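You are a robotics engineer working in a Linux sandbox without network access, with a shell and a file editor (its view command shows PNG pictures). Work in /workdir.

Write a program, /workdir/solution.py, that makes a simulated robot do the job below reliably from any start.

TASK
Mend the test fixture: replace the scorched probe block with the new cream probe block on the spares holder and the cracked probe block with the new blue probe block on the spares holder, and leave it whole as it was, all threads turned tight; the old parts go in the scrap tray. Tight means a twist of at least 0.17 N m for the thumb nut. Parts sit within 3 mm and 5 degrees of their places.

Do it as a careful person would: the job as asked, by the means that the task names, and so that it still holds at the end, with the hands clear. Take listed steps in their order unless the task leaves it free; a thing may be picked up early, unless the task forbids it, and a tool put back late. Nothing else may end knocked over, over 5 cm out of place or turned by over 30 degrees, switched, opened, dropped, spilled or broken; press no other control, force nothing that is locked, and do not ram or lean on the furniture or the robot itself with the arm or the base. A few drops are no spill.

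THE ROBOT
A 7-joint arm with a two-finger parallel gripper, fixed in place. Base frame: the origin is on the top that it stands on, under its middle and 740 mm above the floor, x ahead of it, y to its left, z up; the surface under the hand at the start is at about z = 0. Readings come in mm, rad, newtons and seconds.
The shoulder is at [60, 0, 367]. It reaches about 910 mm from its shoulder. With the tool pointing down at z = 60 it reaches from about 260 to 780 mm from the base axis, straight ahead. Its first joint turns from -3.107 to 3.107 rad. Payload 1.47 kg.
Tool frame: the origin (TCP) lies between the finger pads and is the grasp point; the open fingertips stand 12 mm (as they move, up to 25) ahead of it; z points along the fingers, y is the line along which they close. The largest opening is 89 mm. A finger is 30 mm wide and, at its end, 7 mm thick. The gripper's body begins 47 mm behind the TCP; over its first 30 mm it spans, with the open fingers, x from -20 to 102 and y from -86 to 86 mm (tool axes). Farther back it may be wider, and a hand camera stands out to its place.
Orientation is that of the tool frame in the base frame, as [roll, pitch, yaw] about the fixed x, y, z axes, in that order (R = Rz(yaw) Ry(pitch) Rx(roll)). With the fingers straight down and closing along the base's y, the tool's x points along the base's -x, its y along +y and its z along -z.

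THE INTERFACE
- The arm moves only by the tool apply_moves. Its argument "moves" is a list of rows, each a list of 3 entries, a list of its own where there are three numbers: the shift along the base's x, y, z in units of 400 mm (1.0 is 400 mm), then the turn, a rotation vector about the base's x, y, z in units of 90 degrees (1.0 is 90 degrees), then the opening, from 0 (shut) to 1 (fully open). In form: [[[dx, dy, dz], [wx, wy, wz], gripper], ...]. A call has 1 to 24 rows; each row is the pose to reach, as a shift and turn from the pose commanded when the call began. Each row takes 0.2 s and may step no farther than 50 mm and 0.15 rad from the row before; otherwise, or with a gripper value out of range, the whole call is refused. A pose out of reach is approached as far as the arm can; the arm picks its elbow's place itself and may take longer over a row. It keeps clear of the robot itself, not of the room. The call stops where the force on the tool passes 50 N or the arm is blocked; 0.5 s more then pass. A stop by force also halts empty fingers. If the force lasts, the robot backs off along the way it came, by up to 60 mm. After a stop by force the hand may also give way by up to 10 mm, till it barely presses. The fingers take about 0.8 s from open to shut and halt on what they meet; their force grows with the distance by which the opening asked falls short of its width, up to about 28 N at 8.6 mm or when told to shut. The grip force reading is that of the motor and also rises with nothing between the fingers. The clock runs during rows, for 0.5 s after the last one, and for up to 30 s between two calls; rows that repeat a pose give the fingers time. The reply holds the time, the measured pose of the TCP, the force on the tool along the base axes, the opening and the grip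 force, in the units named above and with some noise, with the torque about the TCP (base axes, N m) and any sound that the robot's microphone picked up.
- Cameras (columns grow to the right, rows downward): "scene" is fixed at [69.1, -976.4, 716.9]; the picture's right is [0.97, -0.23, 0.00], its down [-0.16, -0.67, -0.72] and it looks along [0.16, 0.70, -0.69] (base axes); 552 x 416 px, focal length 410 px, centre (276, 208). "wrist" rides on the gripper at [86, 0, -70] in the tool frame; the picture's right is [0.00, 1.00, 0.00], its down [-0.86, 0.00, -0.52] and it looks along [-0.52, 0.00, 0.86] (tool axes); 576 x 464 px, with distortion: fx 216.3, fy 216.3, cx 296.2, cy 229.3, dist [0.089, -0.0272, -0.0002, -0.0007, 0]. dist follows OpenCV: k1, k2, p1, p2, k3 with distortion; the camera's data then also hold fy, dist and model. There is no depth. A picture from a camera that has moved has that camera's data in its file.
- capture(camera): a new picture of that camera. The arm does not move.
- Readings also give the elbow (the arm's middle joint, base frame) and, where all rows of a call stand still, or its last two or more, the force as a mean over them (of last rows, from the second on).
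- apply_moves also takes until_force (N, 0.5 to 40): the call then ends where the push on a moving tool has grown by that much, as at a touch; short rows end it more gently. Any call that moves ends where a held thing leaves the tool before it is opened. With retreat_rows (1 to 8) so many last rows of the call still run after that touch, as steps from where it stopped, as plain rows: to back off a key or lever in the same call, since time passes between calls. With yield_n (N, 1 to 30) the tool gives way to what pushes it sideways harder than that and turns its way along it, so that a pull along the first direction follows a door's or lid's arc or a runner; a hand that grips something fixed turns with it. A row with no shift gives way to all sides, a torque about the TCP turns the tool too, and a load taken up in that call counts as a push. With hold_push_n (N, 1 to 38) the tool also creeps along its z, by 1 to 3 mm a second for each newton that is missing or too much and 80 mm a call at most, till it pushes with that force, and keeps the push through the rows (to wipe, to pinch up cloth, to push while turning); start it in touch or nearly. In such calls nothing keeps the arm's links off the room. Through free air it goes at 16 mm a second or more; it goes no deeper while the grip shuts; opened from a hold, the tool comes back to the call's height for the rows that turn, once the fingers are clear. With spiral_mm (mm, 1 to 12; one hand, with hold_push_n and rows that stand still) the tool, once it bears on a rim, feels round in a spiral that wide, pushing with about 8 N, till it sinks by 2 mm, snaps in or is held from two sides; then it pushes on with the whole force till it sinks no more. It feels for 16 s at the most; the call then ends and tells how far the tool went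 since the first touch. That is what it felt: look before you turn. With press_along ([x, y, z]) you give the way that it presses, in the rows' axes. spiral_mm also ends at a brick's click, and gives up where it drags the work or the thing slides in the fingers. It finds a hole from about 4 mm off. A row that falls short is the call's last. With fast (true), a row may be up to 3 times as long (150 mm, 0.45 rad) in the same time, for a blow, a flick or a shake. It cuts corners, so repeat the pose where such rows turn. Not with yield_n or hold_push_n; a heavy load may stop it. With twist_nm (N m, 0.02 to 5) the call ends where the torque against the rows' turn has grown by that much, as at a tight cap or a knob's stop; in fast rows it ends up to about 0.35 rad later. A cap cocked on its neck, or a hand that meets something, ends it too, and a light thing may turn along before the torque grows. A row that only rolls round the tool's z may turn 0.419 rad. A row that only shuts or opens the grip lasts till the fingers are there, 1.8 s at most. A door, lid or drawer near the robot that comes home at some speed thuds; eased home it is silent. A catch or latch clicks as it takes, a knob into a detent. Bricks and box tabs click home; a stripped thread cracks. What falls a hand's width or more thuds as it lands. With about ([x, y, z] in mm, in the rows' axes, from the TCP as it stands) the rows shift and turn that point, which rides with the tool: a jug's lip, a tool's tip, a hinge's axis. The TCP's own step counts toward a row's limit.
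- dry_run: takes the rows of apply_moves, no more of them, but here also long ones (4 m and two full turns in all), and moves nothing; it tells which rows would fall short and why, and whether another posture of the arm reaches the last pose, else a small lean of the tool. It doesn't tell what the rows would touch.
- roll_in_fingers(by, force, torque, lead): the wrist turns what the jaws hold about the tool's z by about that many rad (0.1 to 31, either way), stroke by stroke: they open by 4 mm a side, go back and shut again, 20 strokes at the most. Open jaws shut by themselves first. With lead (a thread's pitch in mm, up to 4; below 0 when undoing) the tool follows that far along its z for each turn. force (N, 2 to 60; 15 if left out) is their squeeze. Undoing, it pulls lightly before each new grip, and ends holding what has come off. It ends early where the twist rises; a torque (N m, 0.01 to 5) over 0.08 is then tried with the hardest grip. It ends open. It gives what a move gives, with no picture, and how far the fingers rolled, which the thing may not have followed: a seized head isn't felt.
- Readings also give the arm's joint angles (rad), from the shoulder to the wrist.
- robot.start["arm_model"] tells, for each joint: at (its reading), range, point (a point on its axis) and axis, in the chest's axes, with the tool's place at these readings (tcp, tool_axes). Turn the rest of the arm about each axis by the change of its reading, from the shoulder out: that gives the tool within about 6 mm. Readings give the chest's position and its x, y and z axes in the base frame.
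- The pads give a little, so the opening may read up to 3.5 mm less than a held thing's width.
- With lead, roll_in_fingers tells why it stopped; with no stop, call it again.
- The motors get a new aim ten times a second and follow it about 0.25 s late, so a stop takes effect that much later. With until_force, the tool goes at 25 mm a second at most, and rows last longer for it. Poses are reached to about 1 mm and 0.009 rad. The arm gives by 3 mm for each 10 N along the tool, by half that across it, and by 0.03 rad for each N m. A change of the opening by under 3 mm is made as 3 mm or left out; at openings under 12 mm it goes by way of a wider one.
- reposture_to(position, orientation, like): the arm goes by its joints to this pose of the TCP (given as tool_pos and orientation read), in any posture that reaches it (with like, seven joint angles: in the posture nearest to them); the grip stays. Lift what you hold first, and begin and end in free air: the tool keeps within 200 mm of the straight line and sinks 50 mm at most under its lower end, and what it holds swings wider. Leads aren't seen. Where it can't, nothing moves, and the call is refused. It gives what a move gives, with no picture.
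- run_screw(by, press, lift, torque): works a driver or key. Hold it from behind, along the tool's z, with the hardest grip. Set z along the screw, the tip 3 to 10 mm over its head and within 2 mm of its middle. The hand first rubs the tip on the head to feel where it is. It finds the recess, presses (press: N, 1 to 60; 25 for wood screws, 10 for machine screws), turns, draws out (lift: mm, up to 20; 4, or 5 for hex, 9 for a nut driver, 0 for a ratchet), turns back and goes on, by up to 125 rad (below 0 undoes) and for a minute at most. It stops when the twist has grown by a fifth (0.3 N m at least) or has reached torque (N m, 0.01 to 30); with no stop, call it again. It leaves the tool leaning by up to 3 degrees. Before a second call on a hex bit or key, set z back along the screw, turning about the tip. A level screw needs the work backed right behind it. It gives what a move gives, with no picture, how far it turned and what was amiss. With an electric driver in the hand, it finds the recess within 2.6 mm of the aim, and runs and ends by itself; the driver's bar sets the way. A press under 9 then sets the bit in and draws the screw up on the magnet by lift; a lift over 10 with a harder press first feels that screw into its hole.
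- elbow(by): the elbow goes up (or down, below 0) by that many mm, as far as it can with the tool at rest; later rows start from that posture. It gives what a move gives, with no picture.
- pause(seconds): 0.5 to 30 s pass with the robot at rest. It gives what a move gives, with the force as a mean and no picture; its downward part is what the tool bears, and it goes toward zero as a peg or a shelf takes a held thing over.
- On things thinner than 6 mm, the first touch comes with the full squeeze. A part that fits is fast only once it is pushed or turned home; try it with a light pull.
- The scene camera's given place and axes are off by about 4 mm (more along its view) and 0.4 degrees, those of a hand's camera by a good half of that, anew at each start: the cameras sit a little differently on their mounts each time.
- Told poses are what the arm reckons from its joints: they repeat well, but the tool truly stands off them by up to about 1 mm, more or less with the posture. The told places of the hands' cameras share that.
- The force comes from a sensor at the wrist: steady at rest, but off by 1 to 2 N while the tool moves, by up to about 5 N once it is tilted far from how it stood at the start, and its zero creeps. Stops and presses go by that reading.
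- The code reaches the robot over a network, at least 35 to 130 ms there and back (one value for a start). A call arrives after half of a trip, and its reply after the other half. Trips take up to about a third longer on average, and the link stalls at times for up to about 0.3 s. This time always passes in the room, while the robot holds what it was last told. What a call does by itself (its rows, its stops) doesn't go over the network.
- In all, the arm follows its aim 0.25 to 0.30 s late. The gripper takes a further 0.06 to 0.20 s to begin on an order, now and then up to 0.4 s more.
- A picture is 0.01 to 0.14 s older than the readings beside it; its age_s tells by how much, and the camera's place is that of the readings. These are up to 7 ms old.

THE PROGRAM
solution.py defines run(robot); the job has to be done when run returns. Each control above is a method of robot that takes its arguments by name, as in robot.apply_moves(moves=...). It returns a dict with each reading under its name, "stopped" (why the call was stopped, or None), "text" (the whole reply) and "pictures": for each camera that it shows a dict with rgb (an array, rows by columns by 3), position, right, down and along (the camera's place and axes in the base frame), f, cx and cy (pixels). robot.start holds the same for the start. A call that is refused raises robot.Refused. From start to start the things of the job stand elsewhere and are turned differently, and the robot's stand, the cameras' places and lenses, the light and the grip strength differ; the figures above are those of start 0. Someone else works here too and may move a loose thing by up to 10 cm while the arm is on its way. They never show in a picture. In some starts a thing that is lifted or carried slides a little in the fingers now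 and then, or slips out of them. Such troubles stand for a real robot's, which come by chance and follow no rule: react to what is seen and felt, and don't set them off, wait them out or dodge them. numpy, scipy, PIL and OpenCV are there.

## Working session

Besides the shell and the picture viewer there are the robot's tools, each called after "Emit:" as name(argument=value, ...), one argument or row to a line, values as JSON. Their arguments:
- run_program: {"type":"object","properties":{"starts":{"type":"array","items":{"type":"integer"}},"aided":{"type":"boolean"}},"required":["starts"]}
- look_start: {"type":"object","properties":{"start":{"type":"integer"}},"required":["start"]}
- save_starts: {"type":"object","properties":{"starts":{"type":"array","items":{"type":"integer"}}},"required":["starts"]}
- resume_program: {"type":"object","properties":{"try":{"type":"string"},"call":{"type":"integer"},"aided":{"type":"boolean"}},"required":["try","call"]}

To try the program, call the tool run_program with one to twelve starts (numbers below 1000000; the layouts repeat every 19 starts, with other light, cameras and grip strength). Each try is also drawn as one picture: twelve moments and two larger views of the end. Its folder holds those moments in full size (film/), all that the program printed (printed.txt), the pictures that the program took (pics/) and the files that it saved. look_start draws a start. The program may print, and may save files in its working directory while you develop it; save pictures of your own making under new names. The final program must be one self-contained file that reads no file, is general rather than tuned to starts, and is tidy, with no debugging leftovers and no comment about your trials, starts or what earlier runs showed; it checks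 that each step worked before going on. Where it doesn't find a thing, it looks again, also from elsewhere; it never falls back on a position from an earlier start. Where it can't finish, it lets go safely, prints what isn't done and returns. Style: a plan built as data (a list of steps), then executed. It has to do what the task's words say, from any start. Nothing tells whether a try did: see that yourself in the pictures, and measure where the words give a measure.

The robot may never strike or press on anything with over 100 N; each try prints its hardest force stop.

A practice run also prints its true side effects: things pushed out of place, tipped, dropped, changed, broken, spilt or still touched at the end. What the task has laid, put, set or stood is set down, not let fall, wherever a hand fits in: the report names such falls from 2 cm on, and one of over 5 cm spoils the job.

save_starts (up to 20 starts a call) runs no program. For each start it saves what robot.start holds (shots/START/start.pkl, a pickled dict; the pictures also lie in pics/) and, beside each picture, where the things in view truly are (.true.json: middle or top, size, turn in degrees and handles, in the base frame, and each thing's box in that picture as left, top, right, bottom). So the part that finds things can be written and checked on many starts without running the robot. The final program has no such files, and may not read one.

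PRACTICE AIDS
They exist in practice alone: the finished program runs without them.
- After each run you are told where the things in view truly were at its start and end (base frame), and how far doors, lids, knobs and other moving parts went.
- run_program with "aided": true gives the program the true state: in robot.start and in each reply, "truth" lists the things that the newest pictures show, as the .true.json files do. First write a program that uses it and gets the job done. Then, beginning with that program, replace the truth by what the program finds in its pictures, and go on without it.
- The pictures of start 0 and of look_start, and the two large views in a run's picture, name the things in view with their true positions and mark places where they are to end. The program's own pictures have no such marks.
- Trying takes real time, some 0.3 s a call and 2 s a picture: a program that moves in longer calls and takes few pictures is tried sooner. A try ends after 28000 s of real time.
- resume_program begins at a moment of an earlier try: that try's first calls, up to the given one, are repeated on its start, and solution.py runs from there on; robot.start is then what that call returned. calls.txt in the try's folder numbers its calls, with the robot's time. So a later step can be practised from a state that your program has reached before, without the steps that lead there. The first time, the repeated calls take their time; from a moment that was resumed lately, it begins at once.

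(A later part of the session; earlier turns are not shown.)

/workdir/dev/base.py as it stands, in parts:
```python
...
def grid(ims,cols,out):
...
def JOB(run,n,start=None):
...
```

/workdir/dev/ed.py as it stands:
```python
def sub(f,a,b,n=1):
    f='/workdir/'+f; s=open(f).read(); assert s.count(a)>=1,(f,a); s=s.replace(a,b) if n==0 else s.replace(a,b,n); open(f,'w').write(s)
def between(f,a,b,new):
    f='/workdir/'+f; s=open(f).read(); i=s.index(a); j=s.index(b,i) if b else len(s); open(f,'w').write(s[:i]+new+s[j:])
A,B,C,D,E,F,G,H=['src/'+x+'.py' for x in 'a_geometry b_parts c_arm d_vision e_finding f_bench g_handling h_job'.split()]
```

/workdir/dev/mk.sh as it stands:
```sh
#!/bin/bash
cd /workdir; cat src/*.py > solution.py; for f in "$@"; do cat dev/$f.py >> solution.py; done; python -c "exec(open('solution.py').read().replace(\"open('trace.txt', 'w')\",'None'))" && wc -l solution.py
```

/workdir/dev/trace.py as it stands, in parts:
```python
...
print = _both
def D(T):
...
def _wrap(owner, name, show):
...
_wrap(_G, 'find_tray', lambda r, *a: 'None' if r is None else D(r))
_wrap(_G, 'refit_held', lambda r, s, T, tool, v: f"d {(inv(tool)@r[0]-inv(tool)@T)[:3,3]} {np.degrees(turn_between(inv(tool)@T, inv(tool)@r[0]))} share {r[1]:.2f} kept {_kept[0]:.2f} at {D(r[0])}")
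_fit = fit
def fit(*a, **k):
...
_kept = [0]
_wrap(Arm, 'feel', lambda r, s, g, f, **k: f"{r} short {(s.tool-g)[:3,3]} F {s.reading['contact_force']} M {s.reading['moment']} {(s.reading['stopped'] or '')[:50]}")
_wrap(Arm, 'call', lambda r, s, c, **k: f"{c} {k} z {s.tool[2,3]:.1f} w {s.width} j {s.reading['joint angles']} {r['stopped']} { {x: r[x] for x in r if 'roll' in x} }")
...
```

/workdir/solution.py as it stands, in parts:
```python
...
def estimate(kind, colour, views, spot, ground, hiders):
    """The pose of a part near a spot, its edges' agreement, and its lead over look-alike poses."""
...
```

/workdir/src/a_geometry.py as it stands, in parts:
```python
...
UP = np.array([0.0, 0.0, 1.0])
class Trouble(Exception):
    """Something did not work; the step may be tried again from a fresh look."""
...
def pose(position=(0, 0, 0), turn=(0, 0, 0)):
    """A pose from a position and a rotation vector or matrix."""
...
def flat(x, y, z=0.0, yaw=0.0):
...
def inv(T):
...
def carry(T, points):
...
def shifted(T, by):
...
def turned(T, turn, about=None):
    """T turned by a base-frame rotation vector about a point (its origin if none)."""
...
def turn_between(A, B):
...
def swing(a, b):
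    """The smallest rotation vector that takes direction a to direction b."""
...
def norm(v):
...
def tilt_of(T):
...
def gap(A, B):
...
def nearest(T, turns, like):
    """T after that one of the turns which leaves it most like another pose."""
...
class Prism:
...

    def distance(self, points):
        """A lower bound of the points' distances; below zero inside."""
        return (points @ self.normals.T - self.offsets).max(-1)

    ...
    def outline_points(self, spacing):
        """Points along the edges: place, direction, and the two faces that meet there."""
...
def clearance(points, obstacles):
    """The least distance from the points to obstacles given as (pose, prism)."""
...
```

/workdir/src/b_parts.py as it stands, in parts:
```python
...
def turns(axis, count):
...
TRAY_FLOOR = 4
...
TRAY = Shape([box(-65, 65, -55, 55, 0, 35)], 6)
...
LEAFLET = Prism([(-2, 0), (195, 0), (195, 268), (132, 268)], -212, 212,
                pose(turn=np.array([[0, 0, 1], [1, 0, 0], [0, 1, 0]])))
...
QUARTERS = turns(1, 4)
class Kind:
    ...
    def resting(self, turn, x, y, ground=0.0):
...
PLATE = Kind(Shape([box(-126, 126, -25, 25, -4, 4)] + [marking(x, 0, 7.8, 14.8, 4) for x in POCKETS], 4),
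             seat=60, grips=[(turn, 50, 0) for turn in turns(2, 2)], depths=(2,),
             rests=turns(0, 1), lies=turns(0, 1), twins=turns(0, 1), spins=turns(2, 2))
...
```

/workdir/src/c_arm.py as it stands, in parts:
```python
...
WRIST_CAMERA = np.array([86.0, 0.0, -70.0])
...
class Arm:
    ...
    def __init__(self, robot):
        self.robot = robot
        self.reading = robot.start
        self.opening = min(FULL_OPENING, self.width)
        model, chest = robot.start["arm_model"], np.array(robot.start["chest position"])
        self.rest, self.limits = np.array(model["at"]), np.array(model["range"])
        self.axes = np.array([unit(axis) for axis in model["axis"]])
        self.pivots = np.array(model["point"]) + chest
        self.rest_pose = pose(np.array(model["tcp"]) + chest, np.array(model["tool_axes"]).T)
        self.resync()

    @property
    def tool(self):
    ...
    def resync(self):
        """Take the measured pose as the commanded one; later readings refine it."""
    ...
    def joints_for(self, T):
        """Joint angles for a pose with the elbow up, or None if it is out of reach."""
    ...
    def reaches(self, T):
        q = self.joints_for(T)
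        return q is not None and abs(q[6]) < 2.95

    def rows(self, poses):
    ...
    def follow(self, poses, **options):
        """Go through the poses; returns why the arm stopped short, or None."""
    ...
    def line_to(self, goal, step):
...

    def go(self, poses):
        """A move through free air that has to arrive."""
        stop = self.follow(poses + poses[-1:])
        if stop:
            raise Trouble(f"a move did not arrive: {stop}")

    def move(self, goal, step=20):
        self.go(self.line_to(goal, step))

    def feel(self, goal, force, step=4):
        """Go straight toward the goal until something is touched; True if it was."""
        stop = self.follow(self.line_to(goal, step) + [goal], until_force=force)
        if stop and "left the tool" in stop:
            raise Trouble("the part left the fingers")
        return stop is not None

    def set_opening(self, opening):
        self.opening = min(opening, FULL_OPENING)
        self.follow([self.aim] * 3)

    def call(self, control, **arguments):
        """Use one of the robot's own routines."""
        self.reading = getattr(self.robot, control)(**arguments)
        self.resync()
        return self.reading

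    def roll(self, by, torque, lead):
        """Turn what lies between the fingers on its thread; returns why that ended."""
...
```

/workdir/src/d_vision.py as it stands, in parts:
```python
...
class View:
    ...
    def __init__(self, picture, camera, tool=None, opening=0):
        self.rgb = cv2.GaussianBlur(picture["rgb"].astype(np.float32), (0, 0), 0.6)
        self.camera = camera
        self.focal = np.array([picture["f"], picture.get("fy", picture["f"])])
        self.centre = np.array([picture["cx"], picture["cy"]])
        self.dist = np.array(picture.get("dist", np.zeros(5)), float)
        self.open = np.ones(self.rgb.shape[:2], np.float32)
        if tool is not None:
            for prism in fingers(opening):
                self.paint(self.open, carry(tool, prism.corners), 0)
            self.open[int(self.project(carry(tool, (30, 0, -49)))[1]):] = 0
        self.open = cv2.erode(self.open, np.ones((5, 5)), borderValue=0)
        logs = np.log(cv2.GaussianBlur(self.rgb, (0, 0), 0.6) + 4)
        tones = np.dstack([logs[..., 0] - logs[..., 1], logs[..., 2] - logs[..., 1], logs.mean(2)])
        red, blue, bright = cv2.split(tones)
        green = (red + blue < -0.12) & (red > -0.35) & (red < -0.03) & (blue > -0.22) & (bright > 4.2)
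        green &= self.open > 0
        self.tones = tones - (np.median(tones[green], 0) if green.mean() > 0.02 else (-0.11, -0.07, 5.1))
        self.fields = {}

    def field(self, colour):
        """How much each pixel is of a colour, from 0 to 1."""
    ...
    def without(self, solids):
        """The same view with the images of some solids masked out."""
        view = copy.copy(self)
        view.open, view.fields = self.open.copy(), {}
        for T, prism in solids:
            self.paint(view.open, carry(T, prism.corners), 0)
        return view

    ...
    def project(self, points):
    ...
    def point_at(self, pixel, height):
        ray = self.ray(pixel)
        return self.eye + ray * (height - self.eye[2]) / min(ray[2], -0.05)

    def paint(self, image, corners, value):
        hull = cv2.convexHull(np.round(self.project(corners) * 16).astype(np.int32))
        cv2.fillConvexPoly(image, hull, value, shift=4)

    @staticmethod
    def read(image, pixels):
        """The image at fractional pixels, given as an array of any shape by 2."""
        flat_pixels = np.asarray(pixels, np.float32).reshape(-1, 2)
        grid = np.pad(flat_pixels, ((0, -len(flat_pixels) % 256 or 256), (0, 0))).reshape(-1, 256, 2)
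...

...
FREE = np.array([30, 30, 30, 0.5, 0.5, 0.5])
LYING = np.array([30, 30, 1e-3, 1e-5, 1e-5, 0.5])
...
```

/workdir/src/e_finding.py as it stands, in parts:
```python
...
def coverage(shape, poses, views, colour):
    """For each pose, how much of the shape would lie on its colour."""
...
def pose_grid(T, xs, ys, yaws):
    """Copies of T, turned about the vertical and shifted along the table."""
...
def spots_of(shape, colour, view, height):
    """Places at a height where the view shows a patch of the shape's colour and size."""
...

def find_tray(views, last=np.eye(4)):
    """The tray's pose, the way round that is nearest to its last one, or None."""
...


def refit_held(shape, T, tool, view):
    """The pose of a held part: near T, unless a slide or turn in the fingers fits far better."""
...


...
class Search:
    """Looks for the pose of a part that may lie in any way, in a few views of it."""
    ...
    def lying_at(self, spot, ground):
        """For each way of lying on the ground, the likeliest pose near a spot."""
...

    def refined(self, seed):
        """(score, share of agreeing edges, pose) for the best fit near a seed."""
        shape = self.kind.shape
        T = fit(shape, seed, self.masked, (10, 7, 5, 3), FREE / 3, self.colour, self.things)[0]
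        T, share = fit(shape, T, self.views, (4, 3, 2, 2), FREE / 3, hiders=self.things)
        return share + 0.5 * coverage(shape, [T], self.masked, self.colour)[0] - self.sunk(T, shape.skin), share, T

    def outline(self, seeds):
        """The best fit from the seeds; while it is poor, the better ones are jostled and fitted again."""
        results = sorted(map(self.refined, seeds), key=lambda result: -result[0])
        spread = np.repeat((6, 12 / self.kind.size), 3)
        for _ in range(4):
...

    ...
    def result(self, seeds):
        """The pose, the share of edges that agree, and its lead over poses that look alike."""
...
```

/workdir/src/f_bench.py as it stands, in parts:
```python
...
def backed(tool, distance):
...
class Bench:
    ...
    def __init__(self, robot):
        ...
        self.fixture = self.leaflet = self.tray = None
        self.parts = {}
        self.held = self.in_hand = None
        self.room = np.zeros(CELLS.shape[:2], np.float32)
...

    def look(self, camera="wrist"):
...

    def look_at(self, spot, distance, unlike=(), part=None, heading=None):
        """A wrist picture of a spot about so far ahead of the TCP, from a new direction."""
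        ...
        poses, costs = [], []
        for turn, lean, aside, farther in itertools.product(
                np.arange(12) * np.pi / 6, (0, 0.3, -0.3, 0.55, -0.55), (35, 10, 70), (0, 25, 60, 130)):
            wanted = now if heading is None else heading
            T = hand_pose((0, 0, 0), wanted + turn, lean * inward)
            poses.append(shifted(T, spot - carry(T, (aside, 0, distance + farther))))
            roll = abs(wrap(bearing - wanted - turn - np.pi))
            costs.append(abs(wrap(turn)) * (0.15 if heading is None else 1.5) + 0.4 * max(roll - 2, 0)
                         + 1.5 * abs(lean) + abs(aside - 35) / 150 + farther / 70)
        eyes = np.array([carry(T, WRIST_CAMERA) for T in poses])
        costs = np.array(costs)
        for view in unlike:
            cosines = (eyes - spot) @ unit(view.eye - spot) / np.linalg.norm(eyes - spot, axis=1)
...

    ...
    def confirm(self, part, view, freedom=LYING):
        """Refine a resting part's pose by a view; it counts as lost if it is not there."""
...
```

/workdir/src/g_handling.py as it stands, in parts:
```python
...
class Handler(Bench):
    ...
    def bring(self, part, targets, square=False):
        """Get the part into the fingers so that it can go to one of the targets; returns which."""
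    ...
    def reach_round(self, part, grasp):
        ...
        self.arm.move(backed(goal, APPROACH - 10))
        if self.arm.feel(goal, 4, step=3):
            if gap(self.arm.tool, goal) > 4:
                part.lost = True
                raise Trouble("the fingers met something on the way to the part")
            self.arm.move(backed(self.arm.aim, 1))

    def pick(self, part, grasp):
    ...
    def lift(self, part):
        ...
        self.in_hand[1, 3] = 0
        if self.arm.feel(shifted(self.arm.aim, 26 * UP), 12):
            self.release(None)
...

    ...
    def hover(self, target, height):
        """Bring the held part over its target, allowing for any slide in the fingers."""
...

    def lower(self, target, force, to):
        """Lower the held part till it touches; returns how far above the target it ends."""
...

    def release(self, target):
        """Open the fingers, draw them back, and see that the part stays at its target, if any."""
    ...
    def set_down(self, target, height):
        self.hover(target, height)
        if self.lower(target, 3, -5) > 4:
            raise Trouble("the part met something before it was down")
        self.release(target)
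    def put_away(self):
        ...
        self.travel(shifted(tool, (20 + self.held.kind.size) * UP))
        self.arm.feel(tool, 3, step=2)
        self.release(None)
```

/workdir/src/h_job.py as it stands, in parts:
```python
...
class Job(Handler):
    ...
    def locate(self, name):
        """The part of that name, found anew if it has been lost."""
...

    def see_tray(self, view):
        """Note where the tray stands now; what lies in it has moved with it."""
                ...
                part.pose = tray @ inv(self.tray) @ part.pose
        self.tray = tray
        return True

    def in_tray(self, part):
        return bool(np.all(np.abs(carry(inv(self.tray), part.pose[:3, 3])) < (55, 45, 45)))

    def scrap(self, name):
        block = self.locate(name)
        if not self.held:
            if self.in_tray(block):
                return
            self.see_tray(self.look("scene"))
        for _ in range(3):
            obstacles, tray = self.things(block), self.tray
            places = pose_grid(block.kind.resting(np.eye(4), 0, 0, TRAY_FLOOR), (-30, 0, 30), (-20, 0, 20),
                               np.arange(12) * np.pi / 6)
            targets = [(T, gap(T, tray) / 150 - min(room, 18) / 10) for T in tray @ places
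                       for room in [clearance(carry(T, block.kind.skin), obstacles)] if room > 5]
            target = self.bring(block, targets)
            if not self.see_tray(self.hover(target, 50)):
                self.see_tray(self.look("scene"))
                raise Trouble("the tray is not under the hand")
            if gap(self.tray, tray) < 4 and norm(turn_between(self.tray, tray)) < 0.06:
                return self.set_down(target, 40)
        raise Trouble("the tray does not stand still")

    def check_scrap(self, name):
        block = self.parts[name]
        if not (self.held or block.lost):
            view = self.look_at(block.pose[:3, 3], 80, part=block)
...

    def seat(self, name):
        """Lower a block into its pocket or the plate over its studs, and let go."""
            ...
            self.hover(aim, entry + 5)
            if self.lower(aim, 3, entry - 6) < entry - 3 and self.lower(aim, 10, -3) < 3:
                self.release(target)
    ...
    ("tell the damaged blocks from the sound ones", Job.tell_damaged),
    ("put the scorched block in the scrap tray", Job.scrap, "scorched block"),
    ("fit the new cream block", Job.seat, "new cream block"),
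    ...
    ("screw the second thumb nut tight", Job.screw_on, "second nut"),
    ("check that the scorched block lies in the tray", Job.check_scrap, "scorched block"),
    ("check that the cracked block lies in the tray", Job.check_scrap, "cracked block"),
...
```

```bash
cd /workdir && cat > dev/t14.py <<'E'
exec(open('/workdir/dev/base.py').read())
ims=[]
for run,n in [('014_start3',k) for k in (42,43,44,45,50,53)]+[('014_start0',k) for k in (37,38,40,44,45,51)]:
    j,v=JOB(run,n); p=j.parts.get('scorched block') or j.parts[-20]
    c=np.round(v.project(p.pose[:3,3])).astype(int); c=np.clip(c,70,[500,390]); sl=np.s_[c[1]-70:c[1]+70,c[0]-70:c[0]+70]
    a=v.raw[sl][...,::-1]; b=(np.dstack([v.field('scorched')[sl]]*3)*255).astype(np.uint8)
    ims.append(cv2.resize(np.hstack([a,b]),None,fx=2,fy=2))
    px=v.project(carry(p.pose,p.kind.shape.probes*0.7)); t=v.read(v.tones,px); print(run,n,np.percentile(t,[10,50,90],axis=0).T.ravel())
grid(ims,3,'/workdir/pics/a.png')
E
python dev/t14.py
```

```text
014_start3 42 [ 0.17  0.2   0.21 -0.06 -0.02  0.02 -1.23 -0.77 -0.44]
014_start3 43 [ 0.16  0.19  0.21 -0.1  -0.06  0.04 -1.08 -0.58 -0.17]
014_start3 44 [ 0.17  0.19  0.22 -0.08 -0.07  0.   -0.86 -0.27 -0.02]
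014_start3 45 [ 0.18  0.2   0.24 -0.1  -0.08 -0.03 -0.7  -0.49 -0.19]
014_start3 50 [ 0.18  0.19  0.21 -0.09 -0.07 -0.04 -0.65 -0.4  -0.14]
014_start3 53 [ 0.17  0.2   0.22 -0.1  -0.08 -0.05 -0.74 -0.46 -0.07]
014_start0 37 [ 0.16  0.19  0.26 -0.07 -0.04 -0.02 -0.86 -0.62 -0.11]
014_start0 38 [ 0.17  0.18  0.26 -0.06 -0.05 -0.   -0.84 -0.45 -0.11]
014_start0 40 [ 0.16  0.18  0.19 -0.08 -0.04 -0.   -1.18 -0.78 -0.45]
014_start0 44 [ 0.16  0.18  0.2  -0.07 -0.06 -0.01 -0.79 -0.44 -0.11]
014_start0 45 [ 0.17  0.19  0.2  -0.07 -0.06  0.   -0.82 -0.38  0.02]
014_start0 51 [ 0.16  0.18  0.34 -0.1  -0.07 -0.01 -1.19 -0.88 -0.57]
```

View /workdir/pics/a.png

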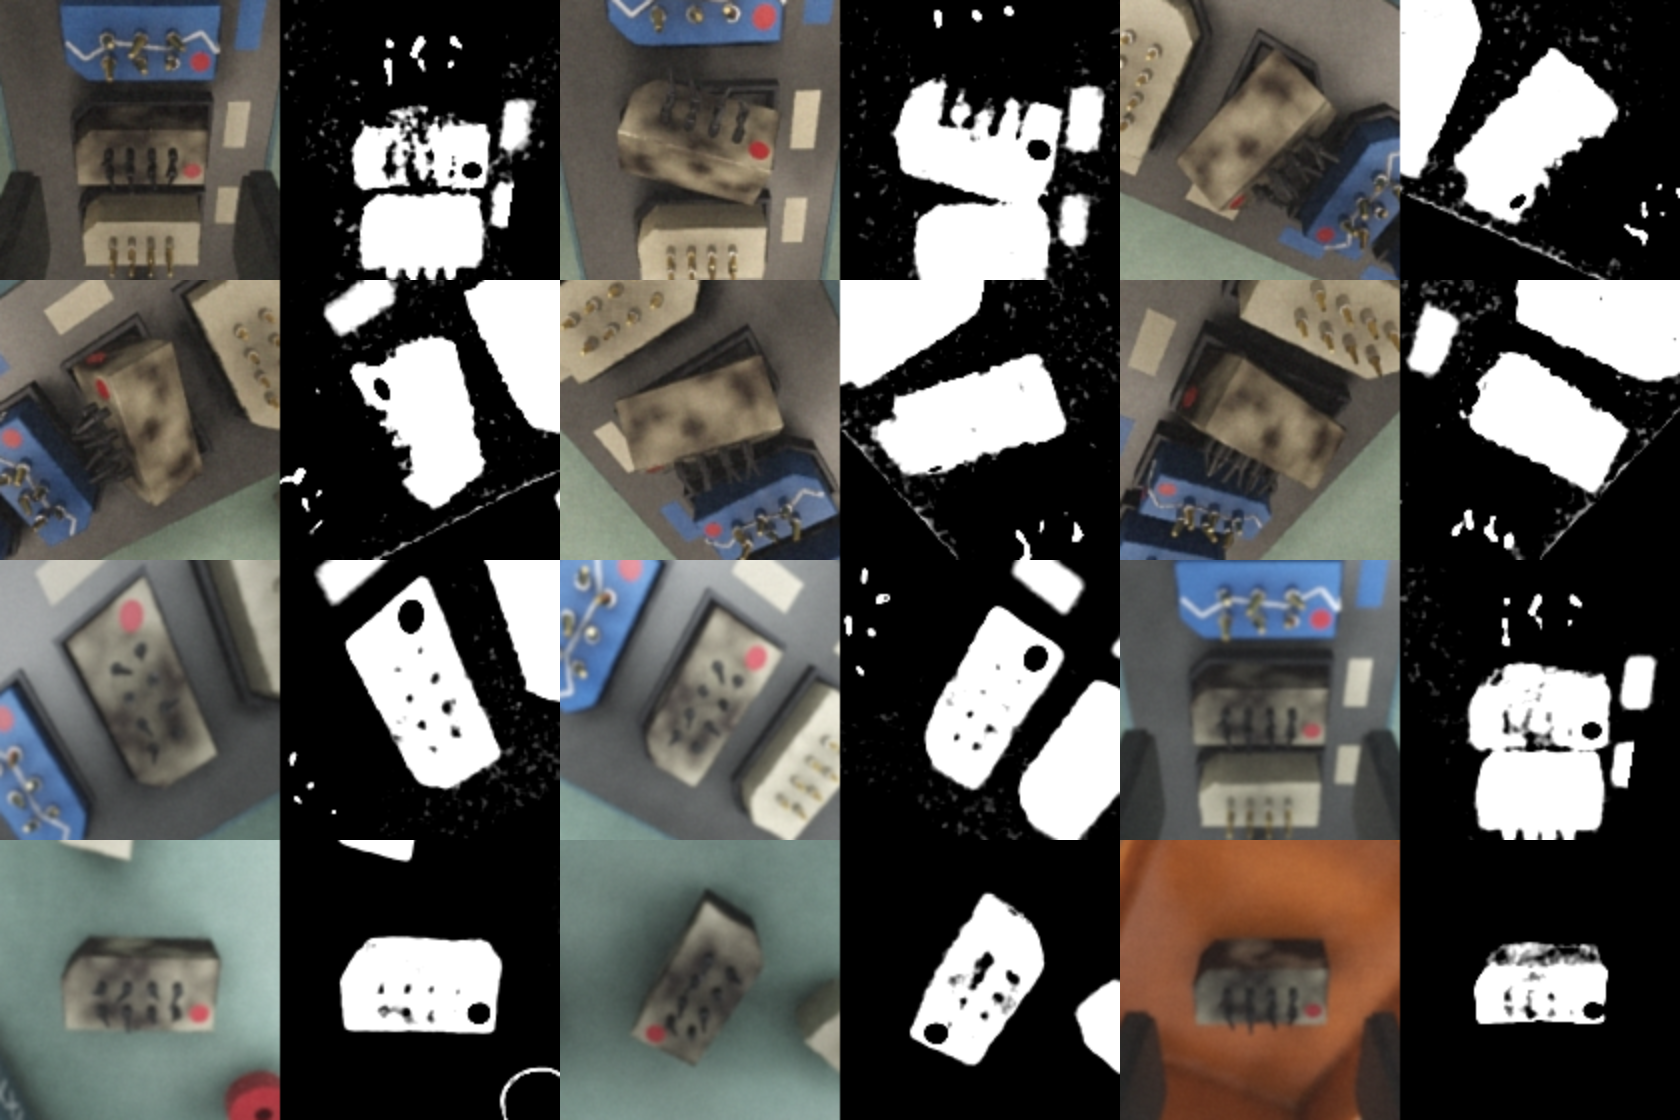

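```bash
cd /workdir && python - <<'E'
exec(open('dev/base.py').read())
j,v=JOB('014_start3',44); print(v.open.mean(), v.without([(j.leaflet,LEAFLET)]).open.mean())
E
python - <<'E'
exec(open('/workdir/dev/ed.py').read())
between(D,'    def paint(','    @staticmethod','''    def mask_out(self, T, prism):
        """Leave out the image of a solid, as far as it lies in front of the camera."""
        points = carry(T, prism.wire)
        local = carry(inv(self.camera), points)
        pixels = self.project(points[local[:, 2] > 0.3 * np.linalg.norm(local, axis=1)])
        if len(pixels):
            cv2.fillConvexPoly(self.open, cv2.convexHull(np.round(pixels * 16).astype(np.int32)), 0, shift=4)

''')
sub(D,'''self.paint(self.open, carry(tool, prism.corners), 0)''','self.mask_out(tool, prism)')
sub(D,'''self.paint(view.open, carry(T, prism.corners), 0)''','view.mask_out(T, prism)')
sub(A,'''    def distance(self, points):''','''    @functools.cached_property
    def wire(self):
        return np.r_[self.corners, self.outline_points(20)[0]]

    def distance(self, points):''')

# touch moves, remembered reach failures
between(C,'    def go(self','    def set_opening','''    def go(self, poses):
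        """A move through free air that has to arrive."""
        stop = self.follow(poses + poses[-1:])
        if stop:
            if "force" not in stop and "left the tool" not in stop:
                self.missed.append(poses[-1])
            raise Trouble(f"a move did not arrive: {stop}")

    def move(self, goal, step=20):
        self.go(self.line_to(goal, step))

    def feel(self, goal, force, slack, step=3):
        """Go straight toward the goal; False if something stops the tool more than slack short.

        The force reading wavers in motion, so a stop counts only when it comes twice at one place.
        """
        short = np.inf
        while gap(self.tool, goal) < short - 1.5:
            short = gap(self.tool, goal)
            stop = self.follow(self.line_to(goal, step) + [goal], until_force=force)
            if stop and "left the tool" in stop:
                raise Trouble("the part left the fingers")
            if not stop or gap(self.tool, goal) < slack:
                return True
        return False

''')
sub(C,'''        q = self.joints_for(T)
        return q is not None and abs(q[6]) < 2.95
''','''        if any(gap(T, miss) < 40 and norm(turn_between(T, miss)) < 0.25 for miss in self.missed):
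            return False
        q = self.joints_for(T)
        return q is not None and abs(q[6]) < 2.95
''')
sub(C,'''        self.resync()

    @property''','''        self.missed = []
        self.resync()

    @property''')
sub(F,'''        eyes = np.array([carry(T, WRIST_CAMERA) for T in poses])
        costs = np.array(costs)
''','''        eyes = np.array([carry(T, WRIST_CAMERA) for T in poses])
        costs = np.array(costs) + np.maximum(300 - np.linalg.norm(np.array(poses)[:, :2, 3], axis=1), 0) / 100
''')
sub(G,'''        if self.arm.feel(goal, 4, step=3):
            if gap(self.arm.tool, goal) > 4:
                part.lost = True
                raise Trouble("the fingers met something on the way to the part")
            self.arm.move(backed(self.arm.aim, 1))
''','''        if not self.arm.feel(goal, 4, 3):
            part.lost = True
            raise Trouble("the fingers met something on the way to the part")
''')
sub(G,'''if self.arm.feel(shifted(self.arm.aim, 26 * UP), 12):''','''if not self.arm.feel(shifted(self.arm.aim, 26 * UP), 12, 3, step=4):''')
between(G,'    def lower(','    def release','''    def lower(self, target, height, force, slack):
        """Lower the held part to a height over its target; False if it stops more than slack above."""
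        arrived = self.arm.feel(shifted(target, height * UP) @ inv(self.in_hand), force, slack, step=2)
        self.held.pose = self.arm.tool @ self.in_hand
        return arrived

''')
sub(G,'''        if self.lower(target, 3, -5) > 4:
''','''        if not self.lower(target, -4, 4, 7) and self.held.pose[2, 3] > target[2, 3] + 13:
''')
sub(G,'self.arm.feel(tool, 3, step=2)','self.arm.feel(tool, 4, 0, step=2)')
sub(H,'''if self.lower(aim, 3, entry - 6) < entry - 3 and self.lower(aim, 10, -3) < 3:''','''if self.lower(aim, entry - 6, 4, 3) and self.lower(aim, -3, 10, 6):''')
sub(B,'depths=(2,)','depths=(2, 0)')

# tray
between(E,'def find_tray','def refit_held','''def refit_tray(T, views):
    return fit(TRAY, T, views, (12, 8, 5, 3, 3), LYING, "orange")


def find_tray(views):
    """The tray's pose, either way round, or None."""
    spots = spots_of(TRAY, "orange", views[-1], 18)
    if not spots:
        return None
    steps = range(-48, 49, 8)
    poses = np.concatenate([pose_grid(flat(*spot[:2]), steps, steps, np.arange(18) * np.pi / 18) for spot in spots])
    T = poses[coverage(TRAY, poses, views, "orange").argmax()]
    T, share = max((refit_tray(T @ turn, views) for turn in turns(2, 4)[:2]), key=lambda result: result[1])
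    return T if share > 0.3 else None


''')
between(H,'    def see_tray','    def in_tray','''    def see_tray(self):
        """Look where the tray stands now; what lies in it has moved with it."""
        rough = find_tray([self.look("scene")])
        spot = carry(self.tray if rough is None else rough, 20 * UP)
        views = [self.look_at(spot, 110, aside=70)]
        views.append(self.look_at(spot, 110, views, aside=70))
        tray = find_tray(views)
        if tray is None:
            raise Trouble("the tray is not to be seen")
        tray = nearest(tray, turns(2, 2), self.tray)
        for part in self.parts.values():
            if self.tray_seen and part is not self.held and not part.lost and self.in_tray(part):
                part.pose = tray @ inv(self.tray) @ part.pose
        self.tray, self.tray_seen = tray, True

''')
between(H,'    def scrap','    def seat','''    def scrap(self, name):
        block = self.locate(name)
        if not self.held:
            self.see_tray()
            if self.in_tray(block):
                return self.confirm(block, self.look_at(block.pose[:3, 3], 80, part=block))
        target = self.bring(block, self.places_in_tray(block))
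        tray, share = refit_tray(self.tray, [self.hover(target, 50)])
        if share < 0.3 or gap(tray, self.tray) > 5:
            self.see_tray()
            raise Trouble("the tray has moved")
        self.set_down(target, 40)

    def places_in_tray(self, block):
        """Poses on the tray's floor; the roomy, upright and middle ones cost least."""
        things = self.things(block)
        places = [(T, tilt_of(rest)) for rest in QUARTERS for T in self.tray @ pose_grid(
            block.kind.resting(rest, 0, 0, TRAY_FLOOR), (-30, 0, 30), (-20, 0, 20), np.arange(12) * np.pi / 6)]
        rooms = [clearance(carry(T, block.kind.skin), things) for T, _ in places]
        return [(T, 0.5 * tilt + gap(T, self.tray) / 150 - min(room, 18) / 10)
                for (T, tilt), room in zip(places, rooms) if room > 5]

''')
sub(H,'Job.check_scrap','Job.scrap',0)
sub(F,'''        self.parts = {}
''','''        self.tray_seen = False
        self.parts = {}
''')
sub(F,'part=None, heading=None):','part=None, heading=None, aside=35):')
sub(F,'for turn, lean, aside, farther in','for turn, lean, shift, farther in')
sub(F,'(35, 10, 70), (0, 25','(0, -25, 35), (0, 25')
sub(F,'carry(T, (aside, 0,','carry(T, (aside + shift, 0,')
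sub(F,'abs(aside - 35) / 150','abs(shift) / 150')
sub('dev/trace.py',"lambda r, s, g, f, **k: f\"{r} short","lambda r, s, g, f, sl, **k: f\"{r} short")
sub('dev/trace.py',"_wrap(_G, 'refit_held'","_wrap(_G, 'refit_tray', lambda r, T, v: f'{D(r[0])} share {r[1]:.2f} n{len(v)}' if T is _job[0].tray else '')\n_wrap(_G, 'refit_held'")
E
cd /workdir; python dev/t13.py 014_start3 "scorched block" 43,44;  python dev/t13.py 014_start0 plate 80,81 81,82 80,81,82; cat dev/t8.py
```

```text
0.7510439 0.0
[43, 44] [-20.38   0.08  50.46] yaw -24 tilt 55 share 0.81 lead 0.05  3.1s
[80, 81] [  54.75 -322.44    5.47] yaw -179 tilt 8 share 0.57 lead 0.57  3.5s
[81, 82] [  54.47 -322.16    6.  ] yaw 1 tilt 8 share 0.60 lead 0.60  3.4s
[80, 81, 82] [  54.71 -322.16    5.96] yaw 1 tilt 8 share 0.58 lead 0.58  5.2s
exec(open('dev/base.py').read())
np.set_printoptions(precision=1)
ims=[]
for d in DS:
    F,M=calib(d); hid=[(F,FIXTURE[0])]+[h for s,p in closed_fixture()[1:] for h in s.at(F@p)]
    for c in BLOCKS:
        rs=[L(d,f'{c}{k}') for k in range(5)]; vs=[V(r,M) for r in rs]; K=BLOCKS[c]
        t=[x for r in rs for x in r['truth'] if x['name']==c+' probe block' and x['centre'][2]<30][0]
        print(d[-8:],c,t['centre'],t['yaw'],t['tilt'],end=': ')
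        for i,j in ((0,2),(1,3),(2,4),(0,3)):
            sp=spots_of(K.shape,c,vs[j],13,hid); sp=min(sp,key=lambda s:norm(s-t['centre'])) if sp else None
            if sp is None or norm(sp-t['centre'])>30: print('| nospot',end=' '); continue
            t0=time.time(); T,q,lead=estimate(K,c,[vs[i],vs[j]],sp,0,hid); dt=time.time()-t0
            print('|',carry(T,(0,0,5.5))-t['centre'],round(np.degrees(wrap(yaw_of(T)-np.radians(t['yaw'])))),round(np.degrees(tilt_of(T))),f'{q:.2f} {lead:.2f}',end=' ')
            if i==0 and j==2: ims+=[zoom(v,T,[(K.shape,T)],40,3,hid) for v in (vs[i],vs[j])]
        print(round(dt,2))
grid(ims,8,'pics/a.png')
```

```bash
cd /workdir && python - <<'E'
exec(open('/workdir/dev/ed.py').read())
sub(E,'def refined(self, seed):','def refined(self, seed, freedom=FREE / 3):')
sub(E,'(10, 7, 5, 3), FREE / 3,','(10, 7, 5, 3), freedom,')
sub(E,'(4, 3, 2, 2), FREE / 3,','(4, 3, 2, 2), freedom,')
sub(E,'''        results = sorted(map(self.refined, seeds), key=lambda result: -result[0])
''','''        results = [self.refined(seed, freedom) for seed in seeds for freedom in (LYING, FREE / 3)]
        results.sort(key=lambda result: -result[0])
''')
sub(F,'''        self.tray_seen = False
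''','')
sub(H,'if self.tray_seen and part','if part')
sub(H,'self.tray, self.tray_seen = tray, True','self.tray = tray')
sub('dev/t8.py','sp=spots_of(K.shape,c,vs[j],13,hid)','sp=spots_of(K.shape,c,vs[j].without(hid),13)')
sub('dev/t8.py','T,q,lead=estimate(K,c,[vs[i],vs[j]],sp,0,hid)','s=Search(K,c,[vs[i],vs[j]],[],hid,np.random.default_rng(0)); T,q,lead=s.result(s.lying_at(sp,0))')
sub('dev/t8.py',"print('|',carry(T,(0,0,5.5))-t['centre'],","print('|',round(norm(carry(T,(0,0,5.5))-t['centre']),1),")
E
python dev/t13.py 014_start0 plate 80,81 81,82; python dev/t8.py; dev/mk.sh trace
```

```text
[80, 81] [  54.44 -321.69    3.1 ] yaw -179 tilt 2 share 0.82 lead 0.82  4.0s
[81, 82] [  54.72 -321.43    3.33] yaw 1 tilt 1 share 0.89 lead 0.89  0.3s
1_start1 cream [140.0, 310.0, 19.0] 86.0 24: | 1.4 0 23 0.83 0.10 | 1.6 -1 24 0.69 0.07 | 1.1 0 24 0.81 0.14 | 1.7 1 23 0.74 0.10 1.28
1_start1 blue [293.0, 183.0, 17.0] 172.0 0: | 1.7 -1 0 0.85 0.11 | 1.6 0 0 0.89 0.10 | 1.6 0 0 0.88 0.15 | 1.6 -1 0 0.85 0.07 0.27
_start18 cream [361.0, -265.0, 11.0] 61.0 90: | 1.6 -174 90 0.70 0.13 | 1.8 -130 90 0.74 0.13 | 1.5 -18 90 0.77 0.18 | 1.7 5 90 0.73 0.10 1.29
_start18 blue [425.0, -147.0, 17.0] -110.0 0: | 1.8 0 0 0.85 0.10 | 1.5 0 0 0.84 0.13 | 1.5 0 0 0.84 0.10 | 1.5 -1 0 0.83 0.10 0.27
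1_start2 cream [269.0, 156.0, 19.0] 1.0 24: | 1.9 -1 23 0.84 0.16 | 1.8 0 24 0.90 0.14 | 2.1 -2 22 0.86 0.18 | 2.0 -1 23 0.86 0.14 0.27
1_start2 blue [190.0, 34.0, 23.0] -34.0 18: | 1.7 1 16 0.89 0.18 | 1.7 0 17 0.85 0.17 | 2.2 0 17 0.90 0.14 | 1.8 0 16 0.85 0.13 1.27
1_start7 cream [369.0, 539.0, 17.0] 23.0 0: | 1.3 0 0 0.79 0.15 | 1.4 0 0 0.77 0.07 | 1.1 0 0 0.73 0.14 | 1.3 0 0 0.83 0.17 0.27
1_start7 blue [287.0, 167.0, 17.0] -41.0 0: | 1.0 0 0 0.87 0.11 | 0.9 0 0 0.87 0.15 | 1.0 0 0 0.85 0.12 | 1.1 0 0 0.90 0.14 0.27
_start10 cream [337.0, -421.0, 17.0] -21.0 0: | 1.6 0 0 0.83 0.11 | 1.6 0 0 0.84 0.15 | 1.6 0 0 0.81 0.08 | 1.5 0 0 0.82 0.09 0.28
_start10 blue [389.0, -244.0, 17.0] 43.0 0: | 1.6 0 0 0.90 0.12 | 1.8 0 0 0.91 0.17 | 1.6 0 0 0.93 0.19 | 1.7 0 0 0.91 0.14 0.26
_start11 cream [403.0, 25.0, 17.0] -107.0 0: | 1.1 0 0 0.77 0.10 | 1.2 0 0 0.79 0.15 | 1.2 0 0 0.79 0.13 | 1.1 0 0 0.81 0.12 0.25
_start11 blue [332.0, 93.0, 17.0] -51.0 0: | 1.0 0 0 0.88 0.12 | 0.9 0 0 0.88 0.16 | 1.0 0 0 0.89 0.13 | 0.8 0 0 0.84 0.09 0.25
_start15 cream [88.0, -258.0, 21.0] 123.0 11: | 1.7 -1 11 0.78 0.10 | 1.0 0 10 0.80 0.10 | 1.3 -1 10 0.75 0.15 | 1.5 0 11 0.77 0.08 1.21
_start15 blue [316.0, -189.0, 17.0] 24.0 0: | 1.2 0 0 0.89 0.11 | 1.6 -1 0 0.86 0.18 | 1.6 0 0 0.83 0.11 | 1.4 0 0 0.87 0.14 0.25
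2_start3 cream [340.0, 409.0, 17.0] 15.0 0: | 0.8 0 0 0.83 0.14 | 0.7 0 0 0.81 0.06 | 0.7 0 0 0.82 0.13 | 0.9 1 0 0.83 0.13 0.25
2_start3 blue [36.0, 352.0, 17.0] 6.0 0: | 1.5 0 0 0.87 0.08 | 1.6 0 0 0.85 0.10 | 1.5 0 0 0.89 0.14 | 1.6 -1 0 0.85 0.06 0.26
2_start4 cream [76.0, 286.0, 17.0] 172.0 0: | 1.4 0 0 0.86 0.18 | 1.7 1 0 0.79 0.07 | 1.5 0 0 0.84 0.15 | 1.4 0 0 0.82 0.13 0.26
2_start4 blue [316.0, 218.0, 21.0] 72.0 12: | 0.6 1 11 0.88 0.15 | 1.2 1 11 0.83 0.16 | 0.5 1 12 0.94 0.18 | 0.8 1 11 0.87 0.12 0.27
2_start5 cream [367.0, 212.0, 17.0] -121.0 0: | 1.3 -1 0 0.86 0.16 | 1.5 0 0 0.82 0.13 | 1.2 -1 0 0.82 0.17 | 1.4 -1 0 0.82 0.11 0.26
2_start5 blue [497.0, 48.0, 17.0] -161.0 0: | 1.2 0 0 0.92 0.16 | 1.3 0 0 0.85 0.14 | 1.2 0 0 0.81 0.10 | 1.3 0 0 0.89 0.21 0.28
1685 solution.py
```

```bash
cd /workdir && python - <<'E'
exec(open('/workdir/dev/ed.py').read())
between(E,'        lean = swing(axis * np.sign','        return fit(self.kind.shape, level','''        level = self.kind.resting(turned(T, swing(axis * np.sign(axis[2]), UP)), 0, 0)
        if np.abs(carry(level, self.kind.shape.corners) - carry(T, self.kind.shape.corners)).max() > 2.5:
            return T
''')
E
python dev/t13.py 014_start0 plate 80,81 81,82; dev/mk.sh trace
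cat > dev/tr.sh <<'E'
#!/bin/bash
# tr.sh run from-pattern lines [cols]
grep -v "set_opening\|feel True short \[\s*-\?0\.. *-\?0\.. *-\?0\..\]\|call pause\|call elbow" /workdir/runs/$1*/trace.txt | awk -v p="$2" '$0~p{f=1} f' | head -${3:-60} | cut -c1-${4:-150}
E
chmod +x dev/tr.sh
```

```text
[80, 81] [  54.59 -321.18    4.  ] yaw -179 tilt 0 share 0.82 lead 0.82  3.9s
[81, 82] [  54.66 -321.36    4.  ] yaw 1 tilt 0 share 0.89 lead 0.89  0.3s
1683 solution.py
```

Emit:
run_program(
  starts=[0,3,1,18],
  aided=true,
)

```text
start 0: the program ran to its end; ended at 838 s after 229 calls; force stops 1, the hardest at 81 N; side effects: none; picture: runs/015_start0/film.png
truly, at the start (base frame, mm): cream probe block middle [260.0, -290.0, 51.0], turned -90.0 degrees; cream probe block middle [142.0, -433.0, 17.0], turned -29.0 degrees; blue probe block middle [280.0, 44.0, 17.0], turned 102.0 degrees; blue probe block middle [260.0, -410.0, 51.0], turned -90.0 degrees; guide plate middle [260.0, -350.0, 60.0], turned -90.0 degrees; thumb nut middle [260.0, -238.0, 72.0], turned -90.0 degrees; thumb nut middle [260.0, -462.0, 72.0], turned -90.0 degrees; scorched probe block middle [260.0, -330.0, 51.0], turned -90.0 degrees; cracked probe block middle [260.0, -370.0, 51.0], turned -90.0 degrees; scrap top [260.0, -620.0, 4.0], turned -90.0 degrees; leaflet middle [464.0, -285.0, 133.0], turned -76.0 degrees; spares holder middle [260.0, -85.0, 6.0], turned -90.0 degrees
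truly, at the end (base frame, mm): cream probe block middle [260.0, -290.0, 51.0], turned -90.0 degrees; cream probe block middle [260.0, -330.0, 51.0], turned -90.0 degrees; blue probe block middle [285.0, 132.0, 17.0], turned 104.0 degrees; blue probe block middle [260.0, -410.0, 51.0], turned -90.0 degrees; guide plate middle [15.0, -421.0, 4.0], turned -90.0 degrees; thumb nut middle [120.0, -317.0, 8.0], turned 67.0 degrees; thumb nut middle [120.0, -540.0, 8.0], turned 67.0 degrees; scorched probe block middle [271.0, -630.0, 21.0], turned -61.0 degrees; cracked probe block middle [260.0, -370.0, 51.0], turned -90.0 degrees; scrap top [260.0, -620.0, 4.0], turned -90.0 degrees; scrap tray middle [260.0, -620.0, 18.0], turned -90.0 degrees; torch middle [30.0, -730.0, 22.0], turned -103.0 degrees; leaflet middle [464.0, -285.0, 133.0], turned -76.0 degrees
Trouble (put the scorched block in the scrap tray): the tray has moved
Trouble (put the cracked block in the scrap tray): no grip suits the part
Trouble (put the cracked block in the scrap tray): no grip suits the part
Trouble (put the cracked block in the scrap tray): no grip suits the part
Trouble (put the cracked block in the scrap tray): no grip suits the part
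Trouble (put the cracked block in the scrap tray): there is no place to look from
Trouble (put the cracked block in the scrap tray): there is no place to look from
Trouble (put the cracked block in the scrap tray): there is no place to look from
Trouble (put the cracked block in the scrap tray): there is no place to look from
Could not withdraw: there is no place to look from
Not done: put the cracked block in the scrap tray; fit the new blue block; check that all blocks sit in their pockets; put the guide plate back; screw the first thumb nut tight; screw the second thumb nut tight; check that the scorched block lies in the tray; check that the cracked block lies in the tray; take the hand away
clock 838.2 pictures 78

start 3: the program ran to its end; ended at 1214 s after 392 calls; force stops 0; side effects: none; picture: runs/015_start3/film.png
truly, at the start (base frame, mm): cream probe block middle [340.0, 310.0, 51.0], turned 0.0 degrees; cream probe block middle [340.0, 409.0, 17.0], turned 15.0 degrees; blue probe block middle [36.0, 352.0, 17.0], turned 6.0 degrees; blue probe block middle [460.0, 310.0, 51.0], turned 0.0 degrees; guide plate middle [400.0, 310.0, 60.0], turned 0.0 degrees; thumb nut middle [288.0, 310.0, 72.0], turned 0.0 degrees; thumb nut middle [512.0, 310.0, 72.0], turned 0.0 degrees; scorched probe block middle [380.0, 310.0, 51.0], turned 0.0 degrees; cracked probe block middle [420.0, 310.0, 51.0], turned 0.0 degrees; scrap top [670.0, 310.0, 4.0], turned 0.0 degrees; spares holder middle [135.0, 310.0, 6.0], turned 0.0 degrees
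truly, at the end (base frame, mm): cream probe block middle [340.0, 310.0, 51.0], turned 0.0 degrees; cream probe block middle [380.0, 310.0, 51.0], turned 0.0 degrees; blue probe block middle [420.0, 310.0, 51.0], turned 0.0 degrees; blue probe block middle [460.0, 310.0, 51.0], turned 0.0 degrees; guide plate middle [401.0, 311.0, 60.0], turned 0.0 degrees; thumb nut middle [288.0, 310.0, 72.0], turned 138.0 degrees; thumb nut middle [512.0, 310.0, 72.0], turned 147.0 degrees; scorched probe block middle [672.0, 310.0, 21.0], turned 32.0 degrees; cracked probe block middle [629.0, 302.0, 21.0], turned -149.0 degrees; scrap top [670.0, 309.0, 4.0], turned 0.0 degrees; scrap tray middle [670.0, 309.0, 18.0], turned 0.0 degrees; spares holder middle [135.0, 310.0, 6.0], turned 0.0 degrees; leaflet middle [509.0, 589.0, 133.0], turned -8.0 degrees
Trouble (lay the guide plate aside): the part met something before it was down
Trouble (put the cracked block in the scrap tray): a move did not arrive: stopped in row 4: the held thing left the tool; the commanded pose is now the measured one
Trouble (put the cracked block in the scrap tray): the tray is not to be seen
Trouble (fit the new blue block): the part has slid too far in the fingers
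Trouble (fit the new blue block): the part cannot be made out in the fingers
Trouble (check that the scorched block lies in the tray): the tray is not to be seen
Trouble (check that the scorched block lies in the tray): the tray is not to be seen
Trouble (check that the scorched block lies in the tray): the tray is not to be seen
The fixture is mended.
clock 1213.5 pictures 117

start 1: the program ran to its end; ended at 775 s after 303 calls; force stops 0; side effects: none; picture: runs/015_start1/film.png
truly, at the start (base frame, mm): cream probe block middle [190.0, 440.0, 51.0], turned 90.0 degrees; cream probe block middle [140.0, 310.0, 19.0], turned 86.0 degrees; blue probe block middle [293.0, 183.0, 17.0], turned 172.0 degrees; blue probe block middle [190.0, 560.0, 51.0], turned 90.0 degrees; guide plate middle [190.0, 500.0, 60.0], turned 90.0 degrees; thumb nut middle [190.0, 388.0, 72.0], turned 90.0 degrees; thumb nut middle [190.0, 612.0, 72.0], turned 90.0 degrees; scorched probe block middle [190.0, 480.0, 51.0], turned 90.0 degrees; cracked probe block middle [190.0, 520.0, 51.0], turned 90.0 degrees; scrap top [190.0, 770.0, 4.0], turned 90.0 degrees; leaflet middle [-87.0, 514.0, 133.0], turned 84.0 degrees; spares holder middle [155.0, 231.0, 6.0], turned 103.0 degrees
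truly, at the end (base frame, mm): cream probe block middle [190.0, 440.0, 51.0], turned 90.0 degrees; cream probe block middle [190.0, 480.0, 51.0], turned 90.0 degrees; blue probe block middle [293.0, 183.0, 17.0], turned 172.0 degrees; blue probe block middle [190.0, 560.0, 51.0], turned 90.0 degrees; guide plate middle [420.0, 481.0, 4.0], turned 90.0 degrees; thumb nut middle [316.0, 391.0, 8.0], turned -98.0 degrees; thumb nut middle [316.0, 556.0, 8.0], turned 51.0 degrees; scorched probe block middle [201.0, 762.0, 21.0], turned 89.0 degrees; cracked probe block middle [59.0, 438.0, 17.0], turned -169.0 degrees; scrap top [190.0, 770.0, 4.0], turned 90.0 degrees; spares holder middle [155.0, 231.0, 6.0], turned 103.0 degrees; leaflet middle [-87.0, 514.0, 133.0], turned 84.0 degrees; scrap tray middle [190.0, 770.0, 18.0], turned 90.0 degrees
Trouble (put the cracked block in the scrap tray): the part met something before it was down
Trouble (put the cracked block in the scrap tray): the part met something before it was down
Trouble (put the cracked block in the scrap tray): the part met something before it was down
Trouble (put the cracked block in the scrap tray): the part met something before it was down
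Trouble (put the cracked block in the scrap tray): the part met something before it was down
Trouble (put the cracked block in the scrap tray): the part met something before it was down
Trouble (put the cracked block in the scrap tray): the part met something before it was down
Trouble (put the cracked block in the scrap tray): the part met something before it was down
Not done: put the cracked block in the scrap tray; fit the new blue block; check that all blocks sit in their pockets; put the guide plate back; screw the first thumb nut tight; screw the second thumb nut tight; check that the scorched block lies in the tray; check that the cracked block lies in the tray; take the hand away
clock 775.0 pictures 79

start 18: the program ran to its end; ended at 660 s after 195 calls; force stops 0; side effects: none; picture: runs/015_start18/film.png
truly, at the start (base frame, mm): cream probe block middle [310.0, -440.0, 51.0], turned -90.0 degrees; cream probe block middle [361.0, -265.0, 11.0], turned 61.0 degrees; blue probe block middle [425.0, -147.0, 17.0], turned -110.0 degrees; blue probe block middle [310.0, -560.0, 51.0], turned -90.0 degrees; guide plate middle [310.0, -500.0, 60.0], turned -90.0 degrees; thumb nut middle [310.0, -388.0, 72.0], turned -90.0 degrees; thumb nut middle [310.0, -612.0, 72.0], turned -90.0 degrees; scorched probe block middle [310.0, -480.0, 51.0], turned -90.0 degrees; cracked probe block middle [310.0, -520.0, 51.0], turned -90.0 degrees; scrap top [310.0, -770.0, 4.0], turned -90.0 degrees; spares holder middle [284.0, -246.0, 6.0], turned -80.0 degrees
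truly, at the end (base frame, mm): cream probe block middle [310.0, -440.0, 51.0], turned -90.0 degrees; blue probe block middle [310.0, -560.0, 51.0], turned -90.0 degrees; guide plate middle [75.0, -496.0, 4.0], turned -90.0 degrees; thumb nut middle [180.0, -391.0, 8.0], turned 97.0 degrees; thumb nut middle [180.0, -601.0, 8.0], turned -114.0 degrees; scorched probe block middle [308.0, -772.0, 21.0], turned -60.0 degrees; cracked probe block middle [310.0, -520.0, 51.0], turned -90.0 degrees; scrap top [310.0, -770.0, 4.0], turned -90.0 degrees; scrap tray middle [310.0, -770.0, 18.0], turned -90.0 degrees; leaflet middle [559.0, -451.0, 133.0], turned -100.0 degrees; spares holder middle [284.0, -246.0, 6.0], turned -80.0 degrees
Trouble (fit the new cream block): no grip suits the part
Trouble (fit the new cream block): no grip suits the part
Trouble (fit the new cream block): no grip suits the part
Trouble (fit the new cream block): no grip suits the part
Trouble (fit the new cream block): no grip suits the part
Trouble (fit the new cream block): no grip suits the part
Trouble (fit the new cream block): no grip suits the part
Trouble (fit the new cream block): no grip suits the part
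Not done: fit the new cream block; put the cracked block in the scrap tray; fit the new blue block; check that all blocks sit in their pockets; put the guide plate back; screw the first thumb nut tight; screw the second thumb nut tight; check that the scorched block lies in the tray; check that the cracked block lies in the tray; take the hand away
clock 659.9 pictures 68
```

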